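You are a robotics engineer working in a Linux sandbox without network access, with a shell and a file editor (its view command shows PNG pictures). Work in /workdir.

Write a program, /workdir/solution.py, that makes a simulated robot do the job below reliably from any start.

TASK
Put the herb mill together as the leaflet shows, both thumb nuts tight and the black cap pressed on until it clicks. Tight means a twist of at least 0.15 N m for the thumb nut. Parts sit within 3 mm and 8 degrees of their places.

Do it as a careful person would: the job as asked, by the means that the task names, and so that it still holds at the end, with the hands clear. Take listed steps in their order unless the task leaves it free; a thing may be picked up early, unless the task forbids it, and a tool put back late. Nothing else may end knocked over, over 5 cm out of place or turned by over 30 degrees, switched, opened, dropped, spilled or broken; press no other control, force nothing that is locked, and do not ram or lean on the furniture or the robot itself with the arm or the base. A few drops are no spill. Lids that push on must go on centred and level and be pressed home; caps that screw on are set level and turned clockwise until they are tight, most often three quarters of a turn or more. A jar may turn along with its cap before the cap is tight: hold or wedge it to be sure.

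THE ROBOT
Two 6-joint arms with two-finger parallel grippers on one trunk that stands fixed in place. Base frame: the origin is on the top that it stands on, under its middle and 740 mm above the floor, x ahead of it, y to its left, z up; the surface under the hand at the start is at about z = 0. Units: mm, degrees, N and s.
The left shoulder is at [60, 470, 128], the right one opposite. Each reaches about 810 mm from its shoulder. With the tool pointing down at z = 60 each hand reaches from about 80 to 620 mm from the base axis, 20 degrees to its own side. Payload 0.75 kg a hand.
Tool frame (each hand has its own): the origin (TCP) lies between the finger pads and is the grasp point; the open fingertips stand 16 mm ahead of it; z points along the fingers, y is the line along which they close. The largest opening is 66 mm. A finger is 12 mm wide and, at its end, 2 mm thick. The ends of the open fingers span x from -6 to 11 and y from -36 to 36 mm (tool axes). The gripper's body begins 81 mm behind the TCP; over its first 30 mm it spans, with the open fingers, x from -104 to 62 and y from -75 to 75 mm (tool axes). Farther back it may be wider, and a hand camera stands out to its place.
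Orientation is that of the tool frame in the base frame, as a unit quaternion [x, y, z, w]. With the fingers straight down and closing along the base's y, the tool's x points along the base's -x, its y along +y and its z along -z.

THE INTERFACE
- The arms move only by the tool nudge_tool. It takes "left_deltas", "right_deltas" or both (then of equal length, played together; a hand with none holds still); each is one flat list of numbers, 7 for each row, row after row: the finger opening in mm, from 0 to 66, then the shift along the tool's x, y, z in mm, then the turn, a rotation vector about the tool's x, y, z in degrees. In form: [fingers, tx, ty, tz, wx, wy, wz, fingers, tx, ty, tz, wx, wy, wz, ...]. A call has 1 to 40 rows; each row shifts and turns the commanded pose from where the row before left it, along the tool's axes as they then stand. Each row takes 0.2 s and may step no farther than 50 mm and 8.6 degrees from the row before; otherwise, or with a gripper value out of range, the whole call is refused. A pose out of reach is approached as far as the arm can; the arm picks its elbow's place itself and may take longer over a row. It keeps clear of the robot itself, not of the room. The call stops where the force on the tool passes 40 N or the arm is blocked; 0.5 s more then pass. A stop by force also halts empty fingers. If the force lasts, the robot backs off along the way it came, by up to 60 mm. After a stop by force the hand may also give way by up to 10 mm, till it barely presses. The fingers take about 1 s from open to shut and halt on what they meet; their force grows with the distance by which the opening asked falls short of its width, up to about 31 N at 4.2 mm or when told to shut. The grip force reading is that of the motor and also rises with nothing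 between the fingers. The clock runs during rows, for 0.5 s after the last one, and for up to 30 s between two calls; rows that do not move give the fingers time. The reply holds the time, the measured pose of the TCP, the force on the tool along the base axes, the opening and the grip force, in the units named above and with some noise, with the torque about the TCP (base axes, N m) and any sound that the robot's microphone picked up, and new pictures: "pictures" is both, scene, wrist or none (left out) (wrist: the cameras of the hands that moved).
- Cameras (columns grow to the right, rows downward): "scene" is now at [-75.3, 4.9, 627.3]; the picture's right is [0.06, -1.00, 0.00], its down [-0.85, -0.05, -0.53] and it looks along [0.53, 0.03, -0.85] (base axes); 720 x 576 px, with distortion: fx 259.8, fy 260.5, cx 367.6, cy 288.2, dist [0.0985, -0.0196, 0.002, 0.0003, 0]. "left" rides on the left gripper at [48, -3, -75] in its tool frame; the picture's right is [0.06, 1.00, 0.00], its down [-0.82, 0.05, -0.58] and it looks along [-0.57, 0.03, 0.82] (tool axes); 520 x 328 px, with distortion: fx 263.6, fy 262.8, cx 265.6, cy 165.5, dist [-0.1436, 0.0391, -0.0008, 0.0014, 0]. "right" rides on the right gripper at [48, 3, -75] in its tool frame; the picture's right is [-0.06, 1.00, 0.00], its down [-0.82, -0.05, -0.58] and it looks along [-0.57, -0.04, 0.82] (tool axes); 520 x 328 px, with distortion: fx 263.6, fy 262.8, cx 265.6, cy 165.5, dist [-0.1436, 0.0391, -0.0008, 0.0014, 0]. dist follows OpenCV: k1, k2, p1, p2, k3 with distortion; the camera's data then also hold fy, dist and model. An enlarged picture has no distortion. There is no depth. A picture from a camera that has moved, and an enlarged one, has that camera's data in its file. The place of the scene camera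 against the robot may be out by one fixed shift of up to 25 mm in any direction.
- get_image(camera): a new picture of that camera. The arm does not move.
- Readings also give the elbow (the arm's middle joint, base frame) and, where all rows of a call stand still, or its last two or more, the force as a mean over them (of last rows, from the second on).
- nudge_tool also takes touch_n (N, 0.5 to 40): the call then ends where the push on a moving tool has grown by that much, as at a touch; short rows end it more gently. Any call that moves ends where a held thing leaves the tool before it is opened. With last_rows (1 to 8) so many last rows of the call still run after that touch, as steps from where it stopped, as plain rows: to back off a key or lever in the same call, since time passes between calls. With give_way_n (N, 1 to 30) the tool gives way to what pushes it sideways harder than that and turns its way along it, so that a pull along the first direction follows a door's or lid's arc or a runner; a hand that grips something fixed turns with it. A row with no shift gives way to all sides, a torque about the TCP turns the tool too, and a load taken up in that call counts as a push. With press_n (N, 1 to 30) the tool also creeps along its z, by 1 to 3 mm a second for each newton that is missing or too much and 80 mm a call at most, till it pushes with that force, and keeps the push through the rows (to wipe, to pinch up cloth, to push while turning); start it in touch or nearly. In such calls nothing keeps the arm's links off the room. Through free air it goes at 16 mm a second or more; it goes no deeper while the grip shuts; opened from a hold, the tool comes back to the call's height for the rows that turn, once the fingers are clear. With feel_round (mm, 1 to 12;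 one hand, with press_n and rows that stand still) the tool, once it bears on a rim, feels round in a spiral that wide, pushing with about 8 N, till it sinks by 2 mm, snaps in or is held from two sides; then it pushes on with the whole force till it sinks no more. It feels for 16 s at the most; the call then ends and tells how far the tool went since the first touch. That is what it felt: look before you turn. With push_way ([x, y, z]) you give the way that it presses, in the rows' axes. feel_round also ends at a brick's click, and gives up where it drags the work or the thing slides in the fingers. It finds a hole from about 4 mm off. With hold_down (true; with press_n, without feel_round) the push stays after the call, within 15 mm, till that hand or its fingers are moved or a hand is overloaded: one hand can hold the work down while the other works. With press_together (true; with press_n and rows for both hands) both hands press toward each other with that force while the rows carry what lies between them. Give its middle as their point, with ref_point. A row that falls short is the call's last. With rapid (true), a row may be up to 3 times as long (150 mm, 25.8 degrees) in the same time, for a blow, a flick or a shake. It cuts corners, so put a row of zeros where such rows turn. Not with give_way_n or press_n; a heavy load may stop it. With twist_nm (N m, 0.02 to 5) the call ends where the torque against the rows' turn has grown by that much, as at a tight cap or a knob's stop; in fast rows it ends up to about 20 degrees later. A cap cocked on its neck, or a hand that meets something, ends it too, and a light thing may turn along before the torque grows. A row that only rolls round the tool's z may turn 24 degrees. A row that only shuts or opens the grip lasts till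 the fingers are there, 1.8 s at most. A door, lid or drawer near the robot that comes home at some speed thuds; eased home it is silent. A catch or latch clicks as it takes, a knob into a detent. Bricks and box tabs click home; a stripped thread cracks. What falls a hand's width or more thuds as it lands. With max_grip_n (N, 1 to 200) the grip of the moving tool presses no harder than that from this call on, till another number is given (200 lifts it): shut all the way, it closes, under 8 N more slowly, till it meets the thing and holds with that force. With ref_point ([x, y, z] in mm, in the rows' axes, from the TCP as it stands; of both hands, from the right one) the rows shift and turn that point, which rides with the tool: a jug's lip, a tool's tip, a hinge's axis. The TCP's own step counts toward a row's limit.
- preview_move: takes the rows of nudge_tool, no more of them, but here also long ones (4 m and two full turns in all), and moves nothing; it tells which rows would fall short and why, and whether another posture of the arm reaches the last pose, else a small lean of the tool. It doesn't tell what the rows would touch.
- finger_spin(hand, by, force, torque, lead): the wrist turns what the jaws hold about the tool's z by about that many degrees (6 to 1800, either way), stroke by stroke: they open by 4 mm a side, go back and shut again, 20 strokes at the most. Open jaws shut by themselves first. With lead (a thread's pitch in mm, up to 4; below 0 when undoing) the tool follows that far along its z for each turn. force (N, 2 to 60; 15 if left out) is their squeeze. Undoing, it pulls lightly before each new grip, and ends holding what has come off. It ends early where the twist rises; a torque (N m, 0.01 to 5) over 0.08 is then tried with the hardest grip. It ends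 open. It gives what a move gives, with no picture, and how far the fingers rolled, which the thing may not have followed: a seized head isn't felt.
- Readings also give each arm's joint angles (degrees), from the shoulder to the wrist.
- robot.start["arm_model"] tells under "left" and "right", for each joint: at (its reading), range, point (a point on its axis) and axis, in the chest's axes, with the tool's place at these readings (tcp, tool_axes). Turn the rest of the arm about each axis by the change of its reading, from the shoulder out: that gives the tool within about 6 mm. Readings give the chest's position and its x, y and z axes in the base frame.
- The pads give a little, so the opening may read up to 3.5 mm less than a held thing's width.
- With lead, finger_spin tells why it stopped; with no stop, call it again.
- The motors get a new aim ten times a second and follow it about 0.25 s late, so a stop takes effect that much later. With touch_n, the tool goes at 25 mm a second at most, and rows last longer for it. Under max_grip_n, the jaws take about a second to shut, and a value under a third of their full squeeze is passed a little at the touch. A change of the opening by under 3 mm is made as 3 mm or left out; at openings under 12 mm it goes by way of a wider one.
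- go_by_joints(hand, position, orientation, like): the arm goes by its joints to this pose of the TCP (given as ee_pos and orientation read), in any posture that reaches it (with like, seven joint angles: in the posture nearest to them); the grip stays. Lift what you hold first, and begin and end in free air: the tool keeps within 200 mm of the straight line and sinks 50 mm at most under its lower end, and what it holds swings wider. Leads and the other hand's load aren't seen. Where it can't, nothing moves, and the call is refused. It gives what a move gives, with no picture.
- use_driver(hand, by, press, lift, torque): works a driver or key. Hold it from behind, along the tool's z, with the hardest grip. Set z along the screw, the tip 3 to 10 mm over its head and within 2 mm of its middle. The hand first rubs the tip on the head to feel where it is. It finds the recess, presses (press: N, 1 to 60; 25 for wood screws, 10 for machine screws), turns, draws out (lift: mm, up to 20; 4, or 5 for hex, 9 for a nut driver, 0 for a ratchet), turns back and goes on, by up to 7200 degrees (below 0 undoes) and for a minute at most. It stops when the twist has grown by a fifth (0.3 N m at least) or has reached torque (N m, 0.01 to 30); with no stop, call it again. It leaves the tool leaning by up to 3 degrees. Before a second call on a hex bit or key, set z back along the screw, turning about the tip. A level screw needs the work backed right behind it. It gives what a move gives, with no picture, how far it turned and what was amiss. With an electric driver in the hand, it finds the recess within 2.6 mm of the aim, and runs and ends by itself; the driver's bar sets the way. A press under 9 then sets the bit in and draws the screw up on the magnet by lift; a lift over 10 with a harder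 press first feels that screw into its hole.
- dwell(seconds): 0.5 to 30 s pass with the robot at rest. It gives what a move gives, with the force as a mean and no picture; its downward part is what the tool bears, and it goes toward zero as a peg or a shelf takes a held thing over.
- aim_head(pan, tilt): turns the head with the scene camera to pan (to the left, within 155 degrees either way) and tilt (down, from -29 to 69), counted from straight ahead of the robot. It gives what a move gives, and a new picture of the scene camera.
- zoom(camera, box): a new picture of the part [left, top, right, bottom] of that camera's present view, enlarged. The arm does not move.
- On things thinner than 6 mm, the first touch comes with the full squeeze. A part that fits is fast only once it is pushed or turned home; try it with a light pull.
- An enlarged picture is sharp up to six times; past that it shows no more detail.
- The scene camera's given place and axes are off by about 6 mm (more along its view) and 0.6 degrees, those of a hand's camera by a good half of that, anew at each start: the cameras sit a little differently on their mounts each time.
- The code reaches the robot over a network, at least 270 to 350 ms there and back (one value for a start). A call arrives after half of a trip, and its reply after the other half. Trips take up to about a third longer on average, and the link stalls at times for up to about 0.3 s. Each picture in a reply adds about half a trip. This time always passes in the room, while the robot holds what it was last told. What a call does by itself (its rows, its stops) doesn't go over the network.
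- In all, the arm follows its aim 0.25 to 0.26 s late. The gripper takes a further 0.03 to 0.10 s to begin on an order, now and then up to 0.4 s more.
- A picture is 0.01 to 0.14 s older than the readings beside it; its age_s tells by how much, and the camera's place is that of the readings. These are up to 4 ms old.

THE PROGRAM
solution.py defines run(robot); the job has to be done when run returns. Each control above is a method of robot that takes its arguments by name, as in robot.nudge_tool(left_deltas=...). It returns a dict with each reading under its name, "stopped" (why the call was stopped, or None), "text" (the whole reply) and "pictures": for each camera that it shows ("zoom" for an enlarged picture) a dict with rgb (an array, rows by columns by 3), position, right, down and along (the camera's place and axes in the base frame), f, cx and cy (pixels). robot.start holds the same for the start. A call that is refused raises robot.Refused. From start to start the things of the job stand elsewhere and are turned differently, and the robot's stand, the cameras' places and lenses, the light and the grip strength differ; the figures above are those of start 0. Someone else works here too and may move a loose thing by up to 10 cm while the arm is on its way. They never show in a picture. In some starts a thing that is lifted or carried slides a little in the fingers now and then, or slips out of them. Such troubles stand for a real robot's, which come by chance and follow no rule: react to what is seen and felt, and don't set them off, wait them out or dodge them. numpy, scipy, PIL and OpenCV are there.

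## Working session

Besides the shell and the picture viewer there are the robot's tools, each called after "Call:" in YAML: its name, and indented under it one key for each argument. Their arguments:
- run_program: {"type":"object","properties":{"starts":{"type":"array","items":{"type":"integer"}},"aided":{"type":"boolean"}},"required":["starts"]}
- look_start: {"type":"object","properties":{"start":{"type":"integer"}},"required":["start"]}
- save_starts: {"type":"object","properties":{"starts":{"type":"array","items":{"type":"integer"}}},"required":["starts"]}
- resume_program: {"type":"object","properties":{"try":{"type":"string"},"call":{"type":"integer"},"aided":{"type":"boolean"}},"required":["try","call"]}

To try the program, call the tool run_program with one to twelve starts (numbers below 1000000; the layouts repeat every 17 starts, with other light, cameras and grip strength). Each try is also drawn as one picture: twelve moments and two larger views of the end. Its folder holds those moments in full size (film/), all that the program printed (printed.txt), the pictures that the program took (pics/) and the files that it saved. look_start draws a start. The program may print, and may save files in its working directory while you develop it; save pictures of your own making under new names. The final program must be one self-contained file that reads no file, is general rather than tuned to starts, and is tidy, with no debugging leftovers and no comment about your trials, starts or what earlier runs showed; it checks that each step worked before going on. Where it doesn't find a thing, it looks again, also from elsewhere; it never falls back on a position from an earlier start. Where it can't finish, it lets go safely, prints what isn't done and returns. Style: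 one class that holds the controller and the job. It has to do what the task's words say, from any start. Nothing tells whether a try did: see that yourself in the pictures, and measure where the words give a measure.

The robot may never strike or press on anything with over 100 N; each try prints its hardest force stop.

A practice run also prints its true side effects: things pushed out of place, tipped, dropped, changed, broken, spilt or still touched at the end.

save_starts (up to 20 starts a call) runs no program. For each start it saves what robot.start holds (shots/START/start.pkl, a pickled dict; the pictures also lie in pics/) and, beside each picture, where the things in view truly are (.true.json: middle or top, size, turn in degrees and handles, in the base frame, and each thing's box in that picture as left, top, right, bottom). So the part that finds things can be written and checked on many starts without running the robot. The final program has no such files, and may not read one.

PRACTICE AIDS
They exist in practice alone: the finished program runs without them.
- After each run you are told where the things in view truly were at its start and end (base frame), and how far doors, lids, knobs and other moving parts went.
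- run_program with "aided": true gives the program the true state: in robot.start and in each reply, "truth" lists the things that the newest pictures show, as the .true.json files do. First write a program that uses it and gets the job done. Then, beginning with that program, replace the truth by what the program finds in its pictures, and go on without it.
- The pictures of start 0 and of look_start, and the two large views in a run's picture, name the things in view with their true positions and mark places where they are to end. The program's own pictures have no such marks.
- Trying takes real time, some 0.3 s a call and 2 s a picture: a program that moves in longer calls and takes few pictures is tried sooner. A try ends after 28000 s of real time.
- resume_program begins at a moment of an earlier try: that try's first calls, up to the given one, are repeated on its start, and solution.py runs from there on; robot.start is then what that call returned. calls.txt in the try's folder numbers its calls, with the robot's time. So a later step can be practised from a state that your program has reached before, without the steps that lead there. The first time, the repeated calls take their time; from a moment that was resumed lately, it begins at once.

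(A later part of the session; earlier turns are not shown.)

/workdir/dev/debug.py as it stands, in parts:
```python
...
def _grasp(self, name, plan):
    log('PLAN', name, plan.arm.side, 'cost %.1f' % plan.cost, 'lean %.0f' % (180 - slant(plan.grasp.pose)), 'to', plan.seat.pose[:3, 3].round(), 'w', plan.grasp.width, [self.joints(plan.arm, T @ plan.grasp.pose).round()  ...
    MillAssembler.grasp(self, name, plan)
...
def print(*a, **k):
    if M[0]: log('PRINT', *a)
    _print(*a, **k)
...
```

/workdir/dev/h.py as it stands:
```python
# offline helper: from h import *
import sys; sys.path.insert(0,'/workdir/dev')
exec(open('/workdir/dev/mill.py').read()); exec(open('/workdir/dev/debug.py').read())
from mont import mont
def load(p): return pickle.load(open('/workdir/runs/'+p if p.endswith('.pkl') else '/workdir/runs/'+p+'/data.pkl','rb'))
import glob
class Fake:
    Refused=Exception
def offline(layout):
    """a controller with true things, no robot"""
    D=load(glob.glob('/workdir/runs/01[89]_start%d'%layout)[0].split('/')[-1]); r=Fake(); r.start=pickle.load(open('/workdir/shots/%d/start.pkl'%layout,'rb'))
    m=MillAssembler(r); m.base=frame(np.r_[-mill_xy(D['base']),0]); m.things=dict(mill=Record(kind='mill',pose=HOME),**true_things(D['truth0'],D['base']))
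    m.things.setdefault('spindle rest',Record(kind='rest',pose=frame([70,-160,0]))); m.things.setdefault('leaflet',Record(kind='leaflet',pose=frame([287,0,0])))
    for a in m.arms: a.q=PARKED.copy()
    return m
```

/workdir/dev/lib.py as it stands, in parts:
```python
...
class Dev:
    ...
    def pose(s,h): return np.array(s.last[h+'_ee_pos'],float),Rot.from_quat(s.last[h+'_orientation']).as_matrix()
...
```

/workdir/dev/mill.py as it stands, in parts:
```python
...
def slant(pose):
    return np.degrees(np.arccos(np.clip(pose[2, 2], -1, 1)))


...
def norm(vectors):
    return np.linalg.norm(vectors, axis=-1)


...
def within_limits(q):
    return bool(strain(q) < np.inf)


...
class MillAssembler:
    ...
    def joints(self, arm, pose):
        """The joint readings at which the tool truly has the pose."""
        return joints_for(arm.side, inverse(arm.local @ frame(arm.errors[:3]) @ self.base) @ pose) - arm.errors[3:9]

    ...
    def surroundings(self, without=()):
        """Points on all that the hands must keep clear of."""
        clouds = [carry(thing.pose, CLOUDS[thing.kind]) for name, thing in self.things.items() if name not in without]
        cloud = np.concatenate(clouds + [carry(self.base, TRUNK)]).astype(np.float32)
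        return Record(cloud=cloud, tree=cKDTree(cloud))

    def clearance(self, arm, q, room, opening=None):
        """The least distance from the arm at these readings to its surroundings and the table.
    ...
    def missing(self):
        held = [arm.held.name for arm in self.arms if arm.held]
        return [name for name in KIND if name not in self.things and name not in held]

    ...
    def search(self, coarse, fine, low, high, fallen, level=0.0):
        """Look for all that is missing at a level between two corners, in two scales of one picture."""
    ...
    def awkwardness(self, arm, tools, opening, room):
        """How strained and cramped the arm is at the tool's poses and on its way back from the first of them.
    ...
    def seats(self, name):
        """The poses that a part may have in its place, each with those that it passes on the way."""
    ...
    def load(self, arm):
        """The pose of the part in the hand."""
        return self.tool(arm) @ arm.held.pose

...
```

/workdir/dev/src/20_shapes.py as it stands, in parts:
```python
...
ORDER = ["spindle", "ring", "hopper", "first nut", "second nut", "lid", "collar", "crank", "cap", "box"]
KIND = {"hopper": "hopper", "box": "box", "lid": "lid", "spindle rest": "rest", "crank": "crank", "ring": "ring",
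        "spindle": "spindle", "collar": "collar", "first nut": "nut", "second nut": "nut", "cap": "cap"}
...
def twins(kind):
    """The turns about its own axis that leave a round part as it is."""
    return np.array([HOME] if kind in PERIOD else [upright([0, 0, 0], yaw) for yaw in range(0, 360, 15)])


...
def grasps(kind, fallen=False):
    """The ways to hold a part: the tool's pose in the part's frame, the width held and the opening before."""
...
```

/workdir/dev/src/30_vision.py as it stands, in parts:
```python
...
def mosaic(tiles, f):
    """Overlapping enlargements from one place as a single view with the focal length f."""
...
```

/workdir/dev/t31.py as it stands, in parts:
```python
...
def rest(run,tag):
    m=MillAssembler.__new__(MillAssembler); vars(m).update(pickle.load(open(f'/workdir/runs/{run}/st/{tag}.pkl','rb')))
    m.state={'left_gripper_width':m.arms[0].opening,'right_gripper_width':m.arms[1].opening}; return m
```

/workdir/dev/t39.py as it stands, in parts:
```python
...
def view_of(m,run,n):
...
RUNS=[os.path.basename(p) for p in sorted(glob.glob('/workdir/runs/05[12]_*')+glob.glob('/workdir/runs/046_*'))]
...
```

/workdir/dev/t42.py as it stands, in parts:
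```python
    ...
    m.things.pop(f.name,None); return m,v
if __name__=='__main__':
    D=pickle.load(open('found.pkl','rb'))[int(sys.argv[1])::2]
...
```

```bash
cd /workdir/dev; cat > t45.py <<'E'
from t40 import *
for run in [r for r in RUNS if r[:3]!='052'][int(sys.argv[1])::2]:
    m=rest(run,'ready'); ref=dict(m.things); m.things={k:ref[k] for k in ('mill','leaflet')}; m.vacant=[]
    L=[l.split() for l in open(f'/workdir/runs/{run}/calls.txt')]; n=next(int(l[0]) for l in L[8:] if l[-1]=='nudge_tool')
    tiles=[view_of(m,run,k) for k in range(n-6,n)]; t0=time.process_time()
    m.search(mosaic(tiles,450),mosaic(tiles,1000),m.base[:2,3]+[-40,-520],m.base[:2,3]+[620,520],False)
    bad={k:t.pose[:3,3].round() for k,t in m.things.items() if min(norm(t.pose[:3,3]-r.pose[:3,3]) for r in ref.values() if r.kind==t.kind)>3}
    print(run,int(run[9:])%17,'missing',m.missing(),'bad',bad,'cpu %.0f'%(time.process_time()-t0),{k[:4]:round(t.evidence) for k,t in m.things.items() if hasattr(t,'evidence')},flush=True)
E
export OMP_NUM_THREADS=1; time (python3 t45.py 0 > a.txt & python3 t45.py 1 > b.txt; wait); cat a.txt b.txt
```

```text
046_start17 0 missing ['cap'] bad {} cpu 23 {'hopp': 823, 'box': 562, 'lid': 306, 'spin': 109, 'cran': 204, 'ring': 268, 'coll': 159, 'firs': 94, 'seco': 88}
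046_start19 2 missing [] bad {} cpu 22 {'hopp': 856, 'box': 515, 'lid': 288, 'spin': 119, 'cran': 256, 'ring': 241, 'coll': 140, 'firs': 98, 'seco': 82, 'cap': 53}
046_start21 4 missing [] bad {} cpu 24 {'hopp': 910, 'box': 577, 'lid': 246, 'spin': 115, 'cran': 135, 'ring': 286, 'coll': 133, 'firs': 96, 'seco': 88, 'cap': 63}
046_start23 6 missing [] bad {} cpu 23 {'hopp': 668, 'box': 654, 'lid': 319, 'spin': 88, 'cran': 215, 'ring': 253, 'coll': 135, 'firs': 102, 'seco': 82, 'cap': 59}
046_start27 10 missing [] bad {} cpu 22 {'hopp': 667, 'box': 570, 'lid': 260, 'spin': 94, 'cran': 220, 'ring': 253, 'coll': 128, 'firs': 96, 'seco': 80, 'cap': 60}
046_start29 12 missing [] bad {} cpu 23 {'hopp': 727, 'box': 566, 'lid': 309, 'spin': 138, 'cran': 185, 'ring': 242, 'coll': 132, 'firs': 94, 'seco': 88, 'cap': 77}
051_start31 14 missing [] bad {} cpu 22 {'hopp': 730, 'box': 613, 'lid': 264, 'spin': 112, 'cran': 192, 'ring': 285, 'coll': 128, 'firs': 95, 'seco': 88, 'cap': 77}
051_start33 16 missing [] bad {} cpu 23 {'hopp': 731, 'box': 558, 'lid': 327, 'spin': 127, 'cran': 196, 'ring': 238, 'coll': 135, 'firs': 84, 'seco': 49, 'cap': 57}
051_start35 1 missing ['crank', 'second nut'] bad {} cpu 21 {'hopp': 771, 'box': 644, 'lid': 294, 'spin': 99, 'ring': 265, 'coll': 132, 'firs': 99, 'cap': 63}
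051_start37 3 missing [] bad {} cpu 20 {'hopp': 567, 'box': 611, 'lid': 268, 'spin': 114, 'cran': 195, 'ring': 251, 'coll': 137, 'firs': 86, 'seco': 82, 'cap': 58}
051_start39 5 missing [] bad {} cpu 22 {'hopp': 687, 'box': 527, 'lid': 310, 'spin': 120, 'cran': 185, 'ring': 252, 'coll': 145, 'firs': 88, 'seco': 83, 'cap': 60}
051_start45 11 missing [] bad {} cpu 23 {'hopp': 781, 'box': 605, 'lid': 262, 'spin': 144, 'cran': 238, 'ring': 247, 'coll': 131, 'firs': 84, 'seco': 81, 'cap': 47}
046_start18 1 missing ['crank', 'second nut'] bad {} cpu 22 {'hopp': 742, 'box': 661, 'lid': 294, 'spin': 109, 'ring': 253, 'coll': 131, 'firs': 97, 'cap': 62}
046_start20 3 missing [] bad {} cpu 23 {'hopp': 549, 'box': 609, 'lid': 251, 'spin': 132, 'cran': 202, 'ring': 227, 'coll': 135, 'firs': 89, 'seco': 83, 'cap': 52}
046_start22 5 missing [] bad {} cpu 23 {'hopp': 670, 'box': 547, 'lid': 320, 'spin': 117, 'cran': 190, 'ring': 260, 'coll': 144, 'firs': 88, 'seco': 85, 'cap': 66}
046_start26 9 missing [] bad {} cpu 23 {'hopp': 683, 'box': 570, 'lid': 308, 'spin': 122, 'cran': 215, 'ring': 243, 'coll': 133, 'firs': 89, 'seco': 86, 'cap': 61}
046_start28 11 missing [] bad {} cpu 23 {'hopp': 760, 'box': 617, 'lid': 261, 'spin': 140, 'cran': 238, 'ring': 239, 'coll': 130, 'firs': 80, 'seco': 79, 'cap': 51}
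046_start30 13 missing [] bad {} cpu 22 {'hopp': 685, 'box': 639, 'lid': 282, 'spin': 106, 'cran': 222, 'ring': 251, 'coll': 139, 'firs': 96, 'seco': 82, 'cap': 58}
051_start32 15 missing [] bad {} cpu 21 {'hopp': 680, 'box': 568, 'lid': 305, 'spin': 114, 'cran': 183, 'ring': 223, 'coll': 145, 'firs': 93, 'seco': 84, 'cap': 47}
051_start34 0 missing ['cap'] bad {} cpu 22 {'hopp': 794, 'box': 622, 'lid': 309, 'spin': 107, 'cran': 209, 'ring': 262, 'coll': 150, 'firs': 89, 'seco': 83}
051_start36 2 missing [] bad {} cpu 19 {'hopp': 796, 'box': 555, 'lid': 302, 'spin': 111, 'cran': 273, 'ring': 254, 'coll': 140, 'firs': 97, 'seco': 85, 'cap': 60}
051_start38 4 missing [] bad {} cpu 23 {'hopp': 921, 'box': 586, 'lid': 250, 'spin': 118, 'cran': 140, 'ring': 291, 'coll': 133, 'firs': 98, 'seco': 89, 'cap': 63}
051_start40 6 missing [] bad {} cpu 20 {'hopp': 716, 'box': 688, 'lid': 332, 'spin': 97, 'cran': 208, 'ring': 280, 'coll': 134, 'firs': 101, 'seco': 85, 'cap': 66}
051_start47 13 missing [] bad {} cpu 21 {'hopp': 682, 'box': 628, 'lid': 272, 'spin': 109, 'cran': 215, 'ring': 244, 'coll': 140, 'firs': 93, 'seco': 85, 'cap': 54}
real	4m45.929s
user	8m48.815s
sys	0m5.517s
```

Call:
look_start:
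  start: 7

```text
clock: 0.0
left_ee_pos: [326.6, 135.3, 246.9]
left_orientation: [0.002, 1.0, 0.008, -0.007]
left_contact_force: [-0.4, -0.2, 0.4]
left_ft_torque: [0.0, -0.04, 0.01]
left_gripper_width: 66.0
left_finger_force: 0.1
left_joint angles: [51.4, 15.0, 0.0, 66.5, 0.1, 99.7, 51.2]
left_elbow: [143.9, 364.2, 402.0]
right_ee_pos: [331.5, -118.4, 247.0]
right_orientation: [-0.004, 1.0, -0.007, -0.007]
right_contact_force: [0.7, 0.6, 0.0]
right_ft_torque: [0.01, -0.01, 0.01]
right_gripper_width: 66.0
right_finger_force: 0.0
right_joint angles: [52.3, 18.8, 0.0, 60.9, 0.1, 101.5, 51.7]
right_elbow: [154.0, -349.1, 393.0]
chest position: [0.1, -0.0, 128.0]
chest axes: [[1.0, -0.0002, 0.0], [0.0002, 1.0, 0.0], [0.0, 0.0, 1.0]]
head pan, tilt: [7.9, 60.1]
pictures: runs/053_start7/pics/000_scene.png, runs/053_start7/pics/000_right.png, runs/053_start7/pics/000_left.png
```

Call:
look_start:
  start: 8

```text
clock: 0.0
left_ee_pos: [349.4, 48.9, 245.9]
left_orientation: [0.004, 1.0, 0.009, -0.006]
left_contact_force: [0.4, 0.3, -0.8]
left_ft_torque: [-0.06, -0.01, -0.01]
left_gripper_width: 66.0
left_finger_force: 0.0
left_joint angles: [55.5, 45.1, 0.0, 15.3, 0.1, 120.8, 55.0]
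left_elbow: [203.9, 260.1, 297.3]
right_ee_pos: [378.0, -396.3, 289.8]
right_orientation: [0.0, 1.0, -0.004, -0.009]
right_contact_force: [-0.6, -0.2, 0.5]
right_ft_torque: [-0.01, 0.03, 0.03]
right_gripper_width: 66.0
right_finger_force: 0.0
right_joint angles: [13.2, -4.5, 0.0, 83.5, -0.1, 102.2, 13.1]
right_elbow: [94.9, -462.0, 432.0]
chest position: [-0.1, -0.2, 127.9]
chest axes: [[1.0, 0.0, 0.0], [0.0, 1.0, 0.0], [0.0, 0.0, 1.0]]
head pan, tilt: [6.7, 67.2]
pictures: runs/054_start8/pics/000_scene.png, runs/054_start8/pics/000_right.png, runs/054_start8/pics/000_left.png
```

View /workdir/runs/053_start7/pics/000_scene.png

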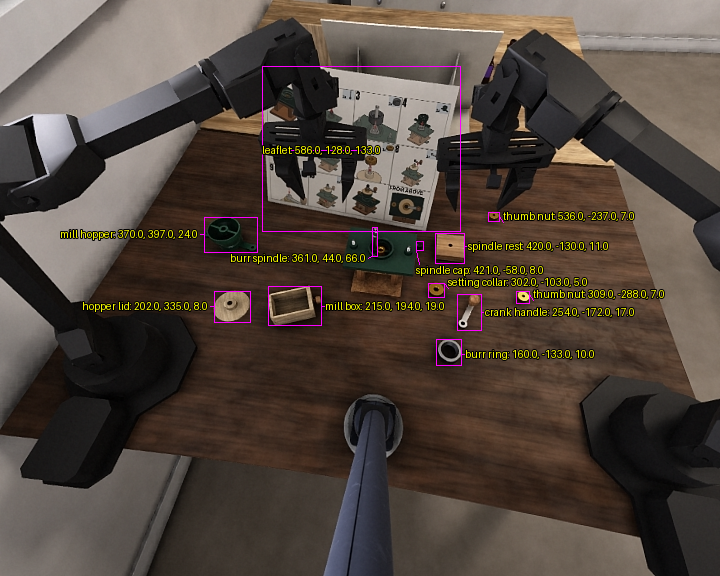

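View /workdir/runs/054_start8/pics/000_scene.png

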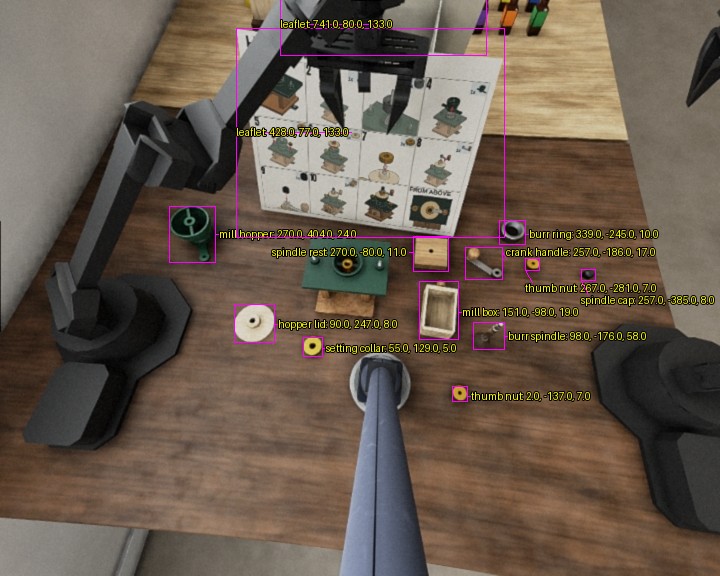

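```bash
cd /workdir; ls runs | grep -E "start(7|8|24|25)$"; ls runs/047_start24 runs/048_start25 | head -60; cat runs/047_start24/log.txt | head -30 | cut -c1-250; tail -20 runs/048_start25/log.txt | cut -c1-250; python3 - <<'E'
import json
for s in (7,8):
    d=json.load(open(f'/workdir/shots/{s}/pics/000_scene.true.json')); d=d['things'] if isinstance(d,dict) else d
    for t in d: print(s,{k:v for k,v in t.items() if k in('name','centre','yaw','tilt','foot_top_z','size')})
E
```

```text
010_start8
011_start8
017_start8
018_start7
018_start8
047_start24
048_start25
053_start7
054_start8
runs/047_start24:
pics

runs/048_start25:
pics
7 {'name': 'mill box', 'centre': [215.0, 194.0, 19.0], 'size': [58.0, 105.0, 38.0], 'yaw': 22.0, 'tilt': 0, 'foot_top_z': [0.0, 38.0]}
7 {'name': 'burr spindle', 'centre': [361.0, 44.0, 66.0], 'size': [30.0, 30.0, 115.0], 'yaw': -163.0, 'tilt': 0, 'foot_top_z': [8.0, 123.0]}
7 {'name': 'burr ring', 'centre': [160.0, -133.0, 10.0], 'size': [46.0, 46.0, 20.0], 'yaw': 128.0, 'tilt': 0, 'foot_top_z': [0.0, 20.0]}
7 {'name': 'mill hopper', 'centre': [370.0, 397.0, 24.0], 'size': [139.0, 72.0, 48.0], 'yaw': 78.0, 'tilt': 0, 'foot_top_z': [0.0, 48.0]}
7 {'name': 'hopper lid', 'centre': [202.0, 335.0, 8.0], 'size': [74.0, 74.0, 15.0], 'yaw': 118.0, 'tilt': 0, 'foot_top_z': [0.0, 15.0]}
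7 {'name': 'setting collar', 'centre': [302.0, -103.0, 5.0], 'size': [34.0, 34.0, 10.0], 'yaw': -5.0, 'tilt': 0, 'foot_top_z': [0.0, 10.0]}
7 {'name': 'crank handle', 'centre': [254.0, -172.0, 17.0], 'size': [77.0, 22.0, 33.0], 'yaw': -22.0, 'tilt': 0, 'foot_top_z': [0.0, 33.0]}
7 {'name': 'thumb nut', 'centre': [536.0, -237.0, 7.0], 'size': [24.0, 24.0, 14.0], 'yaw': 32.0, 'tilt': 0, 'foot_top_z': [0.0, 14.0]}
7 {'name': 'thumb nut', 'centre': [309.0, -288.0, 7.0], 'size': [24.0, 24.0, 14.0], 'yaw': -168.0, 'tilt': 0, 'foot_top_z': [0.0, 14.0]}
7 {'name': 'spindle cap', 'centre': [421.0, -58.0, 8.0], 'size': [18.0, 18.0, 15.0], 'yaw': -148.0, 'tilt': 0, 'foot_top_z': [0.0, 15.0]}
7 {'name': 'spindle rest', 'centre': [420.0, -130.0, 11.0], 'size': [64.0, 64.0, 22.0], 'yaw': -90.0, 'tilt': 0, 'foot_top_z': [0.0, 22.0]}
7 {'name': 'leaflet', 'centre': [586.0, 128.0, 133.0], 'size': [420.0, 193.0, 265.0], 'yaw': -95.0, 'tilt': 0, 'foot_top_z': [0.0, 265.0]}
8 {'name': 'mill box', 'centre': [151.0, -98.0, 19.0], 'size': [58.0, 105.0, 38.0], 'yaw': 86.0, 'tilt': 0, 'foot_top_z': [0.0, 38.0]}
8 {'name': 'burr spindle', 'centre': [98.0, -176.0, 58.0], 'size': [30.0, 30.0, 115.0], 'yaw': -109.0, 'tilt': 0, 'foot_top_z': [0.0, 115.0]}
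8 {'name': 'burr ring', 'centre': [339.0, -245.0, 10.0], 'size': [46.0, 46.0, 20.0], 'yaw': 162.0, 'tilt': 0, 'foot_top_z': [0.0, 20.0]}
8 {'name': 'mill hopper', 'centre': [270.0, 404.0, 24.0], 'size': [139.0, 72.0, 48.0], 'yaw': 25.0, 'tilt': 0, 'foot_top_z': [0.0, 48.0]}
8 {'name': 'hopper lid', 'centre': [90.0, 247.0, 8.0], 'size': [74.0, 74.0, 15.0], 'yaw': 2.0, 'tilt': 0, 'foot_top_z': [0.0, 15.0]}
8 {'name': 'setting collar', 'centre': [55.0, 129.0, 5.0], 'size': [34.0, 34.0, 10.0], 'yaw': -100.0, 'tilt': 0, 'foot_top_z': [0.0, 10.0]}
8 {'name': 'crank handle', 'centre': [257.0, -186.0, 17.0], 'size': [77.0, 22.0, 33.0], 'yaw': 56.0, 'tilt': 0, 'foot_top_z': [0.0, 33.0]}
8 {'name': 'thumb nut', 'centre': [267.0, -281.0, 7.0], 'size': [24.0, 24.0, 14.0], 'yaw': -22.0, 'tilt': 0, 'foot_top_z': [0.0, 14.0]}
8 {'name': 'thumb nut', 'centre': [2.0, -137.0, 7.0], 'size': [24.0, 24.0, 14.0], 'yaw': 74.0, 'tilt': 0, 'foot_top_z': [0.0, 14.0]}
8 {'name': 'spindle cap', 'centre': [257.0, -385.0, 8.0], 'size': [18.0, 18.0, 15.0], 'yaw': -115.0, 'tilt': 0, 'foot_top_z': [0.0, 15.0]}
8 {'name': 'leaflet', 'centre': [428.0, 77.0, 133.0], 'size': [420.0, 193.0, 265.0], 'yaw': -93.0, 'tilt': 0, 'foot_top_z': [0.0, 265.0]}
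8 {'name': 'spindle rest', 'centre': [270.0, -80.0, 11.0], 'size': [64.0, 64.0, 22.0], 'yaw': -90.0, 'tilt': 0, 'foot_top_z': [0.0, 22.0]}
8 {'name': 'leaflet', 'centre': [741.0, 80.0, 133.0], 'size': [420.0, 193.0, 265.0], 'yaw': 90.0, 'tilt': 0, 'foot_top_z': [0.0, 265.0]}cat: runs/047_start24/log.txt: No such file or directory
tail: cannot open 'runs/048_start25/log.txt' for reading: No such file or directory
```

```bash
cd /workdir; cat dev/x12.py; for r in 049_start19 050_start19; do cat runs/$r/printed.txt runs/$r/log.txt 2>/dev/null | cut -c1-330 | head -40; done; python3 - <<'E'
import pickle
s=pickle.load(open('/workdir/shots/8/start.pkl','rb'))
for j in s['arm_model']['left']['joints'] if 'joints' in s['arm_model']['left'] else s['arm_model']['left']: print(j)
E
```

```text
def run(robot):
    m=restore(Debug,robot,'046_start19/st/trouble609'); a=m.arms[0]
    def show(tag):
        m.tell(a,tag); m.look(a,carry(m.tool(a),finger_solid(20).points),15); m.truth('box')
    def mv(d,tag):
        try: m.slide(a,shifted(m.tool(a),np.array(d,float)),3,free=False)
        except Trouble as t: log(t)
        show(tag)
    home=m.tool(a)
    mv([-25,0,0,0,0,0],'back')
    for d in ([0,0,-14],[0,25,0],[0,-25,0]):
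        try: m.slide(a,home,3,free=False)
        except Trouble as t: log(t)
        mv(d+[0,0,0],str(d)); m.follow(a,[a.q],free=False); mv([-15,0,0,0,0,0],'back')
    for ax in ([0,0,25],[0,0,-25],[0,-20,0],[20,0,0],[-20,0,0]):
        try:
            m.slide(a,home,3,free=False); P=frame(carry(m.tool(a),UP*14)); m.slide(a,P@frame(axes=turn(ax))@inverse(P)@m.tool(a),3,free=False)
        except Trouble as t: log(t)
        show(str(ax)); mv([-15,0,0,0,0,0],'back')
Attempt 1 to find the mill and its parts failed: the left arm was stopped: stopped in row 4 (left hand): the force on the tool passed its limit at 45 N (the readings are from after the stop); the commanded pose is now the measured one.
Attempt 2 to find the mill and its parts failed: the left arm was stopped: stopped in row 7 (left hand): the force on the tool passed its limit at 40 N (the readings are from after the stop); the commanded pose is now the measured one.
Attempt 3 to find the mill and its parts failed: the left arm was stopped: stopped in row 7 (left hand): the force on the tool passed its limit at 40 N (the readings are from after the stop); the commanded pose is now the measured one.
Attempt 4 to find the mill and its parts failed: the left arm was stopped: stopped in row 7 (left hand): the force on the tool passed its limit at 40 N (the readings are from after the stop); the commanded pose is now the measured one.
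Attempt 5 to find the mill and its parts failed: the left arm was stopped: stopped in row 7 (left hand): the force on the tool passed its limit at 40 N (the readings are from after the stop); the commanded pose is now the measured one.
Attempt 6 to find the mill and its parts failed: the left arm was stopped: stopped in row 7 (left hand): the force on the tool passed its limit at 40 N (the readings are from after the stop); the commanded pose is now the measured one.
Attempt 7 to find the mill and its parts failed: the left arm was stopped: stopped in row 8 (left hand): the force on the tool passed its limit at 40 N (the readings are from after the stop); the commanded pose is now the measured one.
Attempt 8 to find the mill and its parts failed: the left arm was stopped: stopped in row 7 (left hand): the force on the tool passed its limit at 40 N (the readings are from after the stop); the commanded pose is now the measured one.
Attempt 9 to find the mill and its parts failed: the left arm was stopped: stopped in row 7 (left hand): the force on the tool passed its limit at 40 N (the readings are from after the stop); the commanded pose is now the measured one.
Giving up: it was not possible to find the mill and its parts.
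Not done: box.
restored 046_start19/st/trouble609
 #609 stuck t1426 tool [-81.9   5.8  40.3] F [ 0.2 -1.8 -3.4] Mz 0.01 w 0.0 lag [0. 0. 0. 0. 0. 0.]
 #613 open t1428 tool [-84.7   6.6  38.1] F [-0.4  1.1 -2.9] Mz 0.03 w 7.6 lag [-0.3 -0.2 -0.  -0.3 -0.4  0. ]
   truth {'box': '[-18.   0.   8.] yaw -1 tilt 1'}
  #616 nudge_tool stopped in row 8 (left hand): the force on the tool passed its limit at 40 N (the readings are from after the stop); the commanded pose is now the measured one
the left arm was stopped: stopped in row 8 (left hand): the force on the tool passed its limit at 40 N (the readings are from after the stop); the commanded pose is now the measured one
 #617 open t1434 tool [-88.9   8.5  35.9] F [-0.1 -1.  -0.4] Mz 0.17 w 19.3 lag [-0.3 -0.1 -0.2 -0.1 -0.1 -0.5]
   truth {'box': '[-18.  -1.   8.] yaw 0 tilt 1'}
  #620 nudge_tool stopped in row 8 (left hand): the force on the tool passed its limit at 40 N (the readings are from after the stop); the commanded pose is now the measured one
the left arm was stopped: stopped in row 8 (left hand): the force on the tool passed its limit at 40 N (the readings are from after the stop); the commanded pose is now the measured one
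 #621 open t1439 tool [-94.9  11.6  31.8] F [-2.4  2.1 -3. ] Mz 0.00 w 39.1 lag [-0.5 -0.3 -0.1 -0.5 -0.5 -0.2]
   truth {'box': '[-16.  -1.   8.] yaw 1 tilt 1'}
  #624 nudge_tool stopped in row 8 (left hand): the force on the tool passed its limit at 40 N (the readings are from after the stop); the commanded pose is now the measured one
the left arm was stopped: stopped in row 8 (left hand): the force on the tool passed its limit at 40 N (the readings are from after the stop); the commanded pose is now the measured one
  #625 nudge_tool stopped in row 4 (left hand): the force on the tool passed its limit at 45 N (the readings are from after the stop); the commanded pose is now the measured one
PRINT Attempt 1 to find the mill and its parts failed: the left arm was stopped: stopped in row 4 (left hand): the force on the tool passed its limit at 45 N (the readings are from after the stop); the commanded pose is now the measured one.
  #627 nudge_tool stopped in row 7 (left hand): the force on the tool passed its limit at 40 N (the readings are from after the stop); the commanded pose is now the measured one
PRINT Attempt 2 to find the mill and its parts failed: the left arm was stopped: stopped in row 7 (left hand): the force on the tool passed its limit at 40 N (the readings are from after the stop); the commanded pose is now the measured one.
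  #629 nudge_tool stopped in row 7 (left hand): the force on the tool passed its limit at 40 N (the readings are from after the stop); the commanded pose is now the measured one
PRINT Attempt 3 to find the mill and its parts failed: the left arm was stopped: stopped in row 7 (left hand): the force on the tool passed its limit at 40 N (the readings are from after the stop); the commanded pose is now the measured one.
  #631 nudge_tool stopped in row 7 (left hand): the force on the tool passed its limit at 40 N (the readings are from after the stop); the commanded pose is now the measured one
PRINT Attempt 4 to find the mill and its parts failed: the left arm was stopped: stopped in row 7 (left hand): the force on the tool passed its limit at 40 N (the readings are from after the stop); the commanded pose is now the measured one.
  #633 nudge_tool stopped in row 7 (left hand): the force on the tool passed its limit at 40 N (the readings are from after the stop); the commanded pose is now the measured one
PRINT Attempt 5 to find the mill and its parts failed: the left arm was stopped: stopped in row 7 (left hand): the force on the tool passed its limit at 40 N (the readings are from after the stop); the commanded pose is now the measured one.
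  #635 nudge_tool stopped in row 7 (left hand): the force on the tool passed its limit at 40 N (the readings are from after the stop); the commanded pose is now the measured one
PRINT Attempt 6 to find the mill and its parts failed: the left arm was stopped: stopped in row 7 (left hand): the force on the tool passed its limit at 40 N (the readings are from after the stop); the commanded pose is now the measured one.
  #637 nudge_tool stopped in row 8 (left hand): the force on the tool passed its limit at 40 N (the readings are from after the stop); the commanded pose is now the measured one
PRINT Attempt 7 to find the mill and its parts failed: the left arm was stopped: stopped in row 8 (left hand): the force on the tool passed its limit at 40 N (the readings are from after the stop); the commanded pose is now the measured one.
  #639 nudge_tool stopped in row 7 (left hand): the force on the tool passed its limit at 40 N (the readings are from after the stop); the commanded pose is now the measured one
restored 046_start19/st/trouble609
 #610 back t1429 tool [-82.9   6.4  40.1] F [ 18.3 -21.  -17.2] Mz -0.16 w 0.0 lag [ 3.  -2.5  1.1  1.3  0.8  0.4]
   truth {'box': '[-20.   0.   8.] yaw -2 tilt 2'}
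 #613 [0, 0, -14] t1433 tool [-81.4   2.8  37.4] F [-3.2  3.6  9.2] Mz 0.06 w 0.0 lag [-0.2  0.7  0.5  0.4 -1.1  0.2]
   truth {'box': '[-18.   0.   8.] yaw 2 tilt 0'}
 #616 back t1437 tool [-86.8   4.8  40.2] F [ 5.6 -5.6 -6.6] Mz -0.01 w 0.0 lag [ 1.3 -1.6  0.3  0.4 -0.3  0.4]
   truth {'box': '[-23.   1.   8.] yaw 0 tilt 2'}
  #619 nudge_tool stopped in row 11 (left hand): the force on the tool passed its limit at 40 N (the readings are from after the stop); the commanded pose is now the measured one
the left arm was stopped: stopped in row 11 (left hand): the force on the tool passed its limit at 40 N (the readings are from after the stop); the commanded pose is now the measured one
 #619 [0, 25, 0] t1442 tool [-89.1   7.9  43.1] F [ 0.3 -1.7 -4.6] Mz -0.12 w 0.0 lag [0. 0. 0. 0. 0. 0.]
   truth {'box': '[-26.   0.   8.] yaw -2 tilt 2'}
 #622 back t1446 tool [-89.4   8.1  43. ] F [ 13.7 -16.6 -16.8] Mz -0.20 w 0.0 lag [ 2.1 -2.1  0.7  0.   0.3  0.7]
   truth {'box': '[-26.   0.   8.] yaw -2 tilt 2'}
  #625 nudge_tool stopped in row 11 (left hand): the force on the tool passed its limit at 40 N (the readings are from after the stop); the commanded pose is now the measured one
the left arm was stopped: stopped in row 11 (left hand): the force on the tool passed its limit at 40 N (the readings are from after the stop); the commanded pose is now the measured one
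 #625 [0, -25, 0] t1451 tool [-84.8   2.1  39.2] F [-0.5 -1.3  1.6] Mz 0.11 w 0.0 lag [0. 0. 0. 0. 0. 0.]
   truth {'box': '[-22.   0.   8.] yaw 2 tilt 0'}
 #628 back t1455 tool [-92.7   2.2  43.7] F [ 6.4 -7.9 -6.1] Mz -0.10 w 0.0 lag [ 1.1 -1.3 -0.   0.2  0.3  0.5]
   truth {'box': '[-30.   0.   8.] yaw 2 tilt 2'}
 #631 [0, 0, 25] t1460 tool [-85.6   0.3  43.2] F [ 0.7  3.8 -8.4] Mz -0.14 w 0.0 lag [ 0.7 -0.3 -0.9 -0.4  0.4  0.3]
   truth {'box': '[-24.   0.   8.] yaw 1 tilt 2'}
 #633 back t1462 tool [-87.5   2.5  43.4] F [  8.7 -11.2 -11.4] Mz -0.13 w 0.0 lag [ 1.9 -1.9  0.3  0.   0.3  0.6]
   truth {'box': '[-27.   1.   8.] yaw 0 tilt 2'}
 #636 [0, 0, -25] t1468 tool [-88.3   8.1  43.6] F [-1.3  1.6 -2.2] Mz 0.09 w 0.0 lag [-0.4 -1.  -0.4 -0.1 -1.1 -0.3]
   truth {'box': '[-25.   0.   8.] yaw 2 tilt 2'}
 #638 back t1470 tool [-91.   11.1  43.9] F [ 8.  -7.3 -9. ] Mz -0.07 w 0.0 lag [ 2.  -1.6  0.1 -0.7  0.   1.3]
   truth {'box': '[-28.   1.   8.] yaw 0 tilt 2'}
  #641 nudge_tool left hand out of reach, approached as far as the arm can: row 5 (row 5: the arm would meet the robot's body; short by 1.0 mm and 4.0 degrees)
the left arm was stopped: out of reach
 #641 [0, -20, 0] t1475 tool [-89.7   4.   41. ] F [ 1.7  0.1 -6.7] Mz 0.01 w 0.0 lag [0. 0. 0. 0. 0. 0.]
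   truth {'box': '[-24.  -1.   8.] yaw 1 tilt 2'}
  #643 nudge_tool left hand out of reach, approached as far as the arm can: row 1 (row 1: the arm would meet the robot's body; short by 13.0 mm and 2.0 degrees)
the left arm was stopped: out of reach
 #643 back t1476 tool [-89.8   4.1  40.8] F [ 0.2 -0.3 -4.1] Mz 0.02 w 0.0 lag [0. 0. 0. 0. 0. 0.]
   truth {'box': '[-24.  -1.   8.] yaw 1 tilt 2'}
 #646 [20, 0, 0] t1481 tool [-87.6  -1.1  41.6] F [ -1.    6.2 -12.3] Mz -0.07 w 0.0 lag [ 0.3 -0.4 -1.2  0.1  0.3 -0.2]
   truth {'box': '[-24.   0.   8.] yaw 1 tilt 2'}
 #648 back t1484 tool [-88.8   0.   41.7] F [  9.7 -10.4 -12.4] Mz -0.09 w 0.0 lag [ 1.8 -2.2  0.5  0.6  0.4  0.6]
   truth {'box': '[-26.   0.   8.] yaw 1 tilt 2'}
 #651 [-20, 0, 0] t1488 tool [-89.4   7.8  44.1] F [-2.6  5.5 -2.8] Mz 0.11 w 0.0 lag [-0.6 -0.9 -0.3  0.2 -0.9  0.2]
at
range
point
axis
slides
tcp
tool_axes
```

```bash
cd /workdir/dev; cat t26.py; time python3 t26.py 8 2>&1 | tail -30
```

```text
from h import *
import time,sys
for L in map(int,sys.argv[1:]):
  m=offline(L); s='L%d:'%L; t=time.time()
  for n in ORDER:
    k=KIND[n]
    if n not in m.things: s+=' %s?'%n; m.things[n]=Record(kind=k,pose=m.seats(n)[0].pose); m.fitted.append(n); continue
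    if k=='box': seats=[seat_at(slot(depth), slot(-12), raised(slot(-12), 30), cost=150 / depth) for depth in (16, 24, 36, 48)]
    else: seats=m.seats(n)
    ch=[g for g in grasps(k) if k!='nut' or slant(g.pose)>179]
    E=m.holds(n,seats,ch); p=m.best_hold(n,E,m.things[n].pose,m.surroundings([n])); s+=' '+n[:3]+':'
    if not p and E:
      try: r=m.plan_relay(n,E); s+='R%.0f,'%r.cost; p=m.best_hold(n,E,r.seat.pose,m.surroundings([n]))
      except Trouble: s+='NORELAY'
    s+='%s%.0f/%.0f'%(p.arm.side[0],p.cost,180-slant(p.grasp.pose)) if p else 'NONE(%d)'%len(E)
    if k=='box':
      d=p.seat.pose[0,3]+102 if p else 24
      if p: s+=' w%.0f d%.0f'%(p.grasp.width,d)
      try: a,w=m.plan_push(n,d); s+=' push '+a.side[0]
      except Trouble: s+=' NOPUSH'
    m.things[n].pose=p.seat.pose if p else seats[0].pose; m.fitted.append(n)
  print(s,'%.0fs'%(time.time()-t),flush=True)
L8: spi:r2/32 rin:r3/32 hop:l1/16 fir:r7/0 sec:R10,NONE(1) lid:l1/24 col:NORELAYNONE(29) cra:r8/24 cap:r2/32 box:NONE(0) NOPUSH 35s
real	0m36.919s
user	0m56.455s
sys	0m0.512s
```

```bash
cd /workdir/dev; cat > t46.py <<'E'
from h import *
def upto(L,last):
    m=offline(L)
    for n in ORDER[:ORDER.index(last)]: m.things[n].pose=m.seats(n)[0].pose; m.fitted.append(n)
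    return m
if __name__=='__main__':
  for name in ('collar','second nut'):
    m=upto(8,name); room=m.surroundings([name]); print(name,m.things[name].pose[:3,3]); k=KIND[name]
    for g in grasps(k,True):
        best=[]
        for a in m.arms:
            for t in twins(k):
                T=m.things[name].pose@t@g.pose; q=m.joints(a,T)
                if within_limits(q): best.append((round(m.clearance(a,q,room,g.opening),1),round(float(m.awkwardness(a,[T],g.opening,room)),1),a.side[0],q.round().tolist()))
        print('lean %.0f'%(180-slant(g.pose)),'cam %.1f'%g.pose[2,0],'cost %.1f'%g.cost,sorted(best,reverse=True)[:2])
E
python3 t46.py
```

```text
collar [-145.   49.    0.]
lean 0 cam 0.0 cost 1.2 []
lean 8 cam -0.1 cost 1.6 []
lean 8 cam 0.1 cost 0.8 []
lean 16 cam -0.3 cost 2.1 []
lean 16 cam 0.3 cost 0.5 []
lean 24 cam -0.4 cost 2.6 []
lean 24 cam 0.4 cost 0.2 []
lean 32 cam -0.5 cost 3.1 [(-7.4, inf, 'l', [72.0, 7.0, 133.0, 50.0, 41.0, -112.0]), (-7.5, inf, 'l', [75.0, 4.0, 138.0, 57.0, 31.0, -103.0])]
lean 32 cam 0.5 cost 0.7 [(-8.0, inf, 'l', [72.0, 7.0, 133.0, 50.0, 41.0, 68.0]), (-8.1, inf, 'l', [75.0, 4.0, 138.0, 57.0, 31.0, 77.0])]
lean 40 cam -0.6 cost 3.6 [(-14.8, inf, 'l', [71.0, 5.0, 142.0, 75.0, 35.0, -125.0]), (-14.9, inf, 'l', [67.0, 14.0, 127.0, 52.0, 55.0, -130.0])]
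lean 40 cam 0.6 cost 1.2 [(-15.7, inf, 'l', [71.0, 5.0, 142.0, 75.0, 35.0, 55.0]), (-15.9, inf, 'l', [68.0, 10.0, 135.0, 62.0, 45.0, 53.0])]
lean 48 cam -0.7 cost 5.1 [(-18.5, inf, 'l', [66.0, 8.0, 144.0, 88.0, 42.0, -142.0]), (-21.0, inf, 'l', [65.0, 23.0, 118.0, 48.0, 69.0, -140.0])]
lean 48 cam 0.7 cost 2.7 [(-18.5, inf, 'l', [66.0, 8.0, 144.0, 88.0, 42.0, 38.0]), (-21.0, inf, 'l', [63.0, 18.0, 127.0, 58.0, 60.0, 41.0])]
lean 56 cam -0.8 cost 5.7 [(-18.5, inf, 'l', [62.0, 13.0, 146.0, 97.0, 51.0, -155.0]), (-20.8, inf, 'l', [59.0, 17.0, 137.0, 77.0, 58.0, -149.0])]
lean 56 cam 0.8 cost 3.3 [(np.float64(-25.5), inf, 'l', [62.0, 13.0, 146.0, 97.0, 51.0, 25.0]), (np.float64(-25.5), inf, 'l', [60.0, 22.0, 127.0, 63.0, 66.0, 34.0])]
lean 90 cam -1.0 cost 5.0 [(np.float64(-66.0), inf, 'l', [63.0, 52.0, 98.0, 57.0, 107.0, -155.0]), (np.float64(-66.0), inf, 'l', [59.0, 48.0, 109.0, 66.0, 100.0, -160.0])]
lean 90 cam 1.0 cost 4.3 [(np.float64(-108.0), inf, 'l', [63.0, 52.0, 98.0, 57.0, 107.0, 25.0]), (np.float64(-108.0), inf, 'l', [59.0, 48.0, 109.0, 66.0, 100.0, 20.0])]
lean 116 cam 0.9 cost 5.9 []
lean 116 cam -0.9 cost 5.9 []
lean 124 cam 0.8 cost 5.7 []
lean 124 cam -0.8 cost 5.7 []
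lean 132 cam 0.7 cost 5.6 []
lean 132 cam -0.7 cost 5.6 []
lean 140 cam 0.6 cost 5.5 []
lean 140 cam -0.6 cost 5.5 []
lean 160 cam -0.3 cost 5.2 []
lean 160 cam 0.3 cost 5.2 []
lean 180 cam -0.0 cost 5.0 []
lean 180 cam 0.0 cost 5.0 []
second nut [-198. -217.    0.]
lean 0 cam 0.0 cost 0.0 []
lean 8 cam -0.1 cost 0.4 []
lean 8 cam 0.1 cost 0.4 []
lean 16 cam -0.3 cost 0.8 []
lean 16 cam 0.3 cost 0.8 []
lean 24 cam -0.4 cost 1.3 []
lean 24 cam 0.4 cost 1.3 []
lean 32 cam -0.5 cost 1.8 []
lean 32 cam 0.5 cost 1.8 []
lean 40 cam -0.6 cost 2.3 [(np.float64(3.5), 3.5, 'r', [76.0, 12.0, 130.0, 55.0, 52.0, -129.0])]
lean 40 cam 0.6 cost 2.3 [(np.float64(4.3), 3.5, 'r', [76.0, 12.0, 130.0, 55.0, 52.0, 51.0])]
lean 48 cam -0.7 cost 3.8 [(-0.9, inf, 'r', [73.0, 11.0, 140.0, 76.0, 48.0, -139.0]), (-1.2, inf, 'r', [72.0, 15.0, 131.0, 62.0, 57.0, -139.0])]
lean 48 cam 0.7 cost 3.8 [(-2.2, inf, 'r', [72.0, 15.0, 131.0, 62.0, 57.0, 41.0]), (-2.3, inf, 'r', [73.0, 11.0, 140.0, 76.0, 48.0, 41.0])]
lean 56 cam -0.8 cost 4.3 [(-8.1, inf, 'r', [69.0, 15.0, 141.0, 83.0, 55.0, -150.0]), (-9.9, inf, 'r', [68.0, 20.0, 131.0, 67.0, 63.0, -147.0])]
lean 56 cam 0.8 cost 4.3 [(np.float64(-23.4), inf, 'r', [73.0, 30.0, 110.0, 46.0, 81.0, 34.0]), (np.float64(-23.4), inf, 'r', [70.0, 25.0, 120.0, 55.0, 72.0, 34.0])]
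lean 48 cam -0.7 cost 3.4 [(-2.6, inf, 'r', [73.0, 11.0, 139.0, 77.0, 48.0, -140.0]), (-2.6, inf, 'r', [72.0, 16.0, 131.0, 62.0, 57.0, -139.0])]
lean 48 cam 0.7 cost 3.4 [(np.float64(-4.0), inf, 'r', [73.0, 11.0, 139.0, 77.0, 48.0, 40.0]), (np.float64(-4.0), inf, 'r', [72.0, 16.0, 131.0, 62.0, 57.0, 41.0])]
lean 56 cam -0.8 cost 3.8 [(-9.5, inf, 'r', [69.0, 16.0, 140.0, 84.0, 55.0, -151.0]), (-10.2, inf, 'r', [71.0, 25.0, 121.0, 56.0, 72.0, -146.0])]
lean 56 cam 0.8 cost 3.8 [(np.float64(-25.4), inf, 'r', [73.0, 30.0, 111.0, 46.0, 81.0, 34.0]), (np.float64(-25.4), inf, 'r', [71.0, 25.0, 121.0, 56.0, 72.0, 34.0])]
lean 90 cam -1.0 cost 5.0 [(np.float64(-62.7), inf, 'r', [66.0, 47.0, 113.0, 68.0, 98.0, -162.0]), (np.float64(-62.8), inf, 'r', [74.0, 54.0, 91.0, 51.0, 114.0, -154.0])]
lean 90 cam 1.0 cost 5.0 [(np.float64(-104.7), inf, 'r', [70.0, 50.0, 102.0, 59.0, 105.0, 23.0]), (np.float64(-104.7), inf, 'r', [66.0, 47.0, 113.0, 68.0, 98.0, 18.0])]
lean 116 cam 0.9 cost 5.9 []
lean 116 cam -0.9 cost 5.9 []
lean 124 cam 0.8 cost 5.7 []
lean 124 cam -0.8 cost 5.7 []
lean 132 cam 0.7 cost 5.6 []
lean 132 cam -0.7 cost 5.6 []
lean 140 cam 0.6 cost 5.5 []
lean 140 cam -0.6 cost 5.5 []
lean 160 cam -0.3 cost 5.2 []
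lean 160 cam 0.3 cost 5.2 []
lean 180 cam -0.0 cost 5.0 []
lean 180 cam 0.0 cost 5.0 []
```

```bash
cd /workdir; python3 - <<'E'
import pickle
s=pickle.load(open('/workdir/shots/8/start.pkl','rb'))
print(s['arm_model']['left']['range'], s['arm_model']['left']['axis'], s['arm_model']['left']['slides'])
E
grep -l -i "preview\|77" dev/x*.py; for r in 010_start8 011_start8 017_start8; do echo == $r; head -c 2500 runs/$r/printed.txt; done; grep -h -o "row [0-9]*: [a-zA-Z' 0-9]*;" runs/*/log.txt runs/*/printed.txt | sed 's/row [0-9]*//' | sort | uniq -c | sort -rn | head
```

```text
[[-175.0, 175.0], [-104.0, 70.0], [0.0, 0.0], [2.0, 178.0], [-175.0, 175.0], [-105.0, 126.0], [-175.0, 175.0]] [[0.0, 0.0, -1.0], [0.8239, 0.5667, 0.0], [0.0, 0.0, 0.0], [0.8239, 0.5667, 0.0], [-0.4927, 0.7163, -0.494], [0.8244, 0.566, -0.0015], [0.0133, -0.0168, 0.9998]] [False, False, False, False, False, False, False]
== 010_start8
EXC
== 011_start8
EXC
== 017_start8
      3 : the arm would meet the robot's body;
      1 : the arm is stretched;
```

```bash
cd /workdir; grep -n "preview" dev/*.py | cut -c1-220 | head; grep -l "robot's body" runs/*/log.txt runs/*/printed.txt; grep -c preview runs/*/calls.txt | grep -v ":0"; head -c 3000 runs/017_start8/log.txt
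```

```text
runs/015_start0/log.txt
runs/050_start19/log.txt
runs/013_start0/calls.txt:1
runs/016_start0/calls.txt:21
runs/017_start8/calls.txt:15head: cannot open 'runs/017_start8/log.txt' for reading: No such file or directory
```

```bash
cd /workdir; ls runs/017_start8 runs/016_start0; cat runs/017_start8/calls.txt | tr '\n' ';' | cut -c1-900; echo; grep "robot's body" runs/015_start0/log.txt | cut -c1-300; head -c 3000 runs/016_start0/printed.txt; for f in runs/016_start0/*.txt runs/017_start8/*.txt; do wc -c $f; done
```

```text
runs/016_start0:
calls.txt
film
film.png
out.txt
pics
printed.txt
solution.py

runs/017_start8:
calls.txt
film
film.png
out.txt
pics
printed.txt
solution.py
1 1.3 s go_by_joints;2 3.8 s go_by_joints;3 4.2 s preview_move;4 4.6 s preview_move;5 5.0 s preview_move;6 5.4 s preview_move;7 5.8 s preview_move;8 6.3 s preview_move;9 6.8 s preview_move;10 7.2 s preview_move;11 7.7 s preview_move;12 8.1 s preview_move;13 9.9 s go_by_joints;14 11.7 s go_by_joints;15 12.2 s preview_move;16 12.6 s preview_move;17 13.1 s preview_move;18 13.4 s preview_move;19 13.8 s preview_move;

  #17 nudge_tool left hand out of reach, approached as far as the arm can: row 29 (row 29: the arm would meet the robot's body; short by 3.0 mm and 2.0 degrees)
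501 runs/016_start0/calls.txt
2547 runs/016_start0/out.txt
0 runs/016_start0/printed.txt
415 runs/017_start8/calls.txt
2377 runs/017_start8/out.txt
0 runs/017_start8/printed.txt
```

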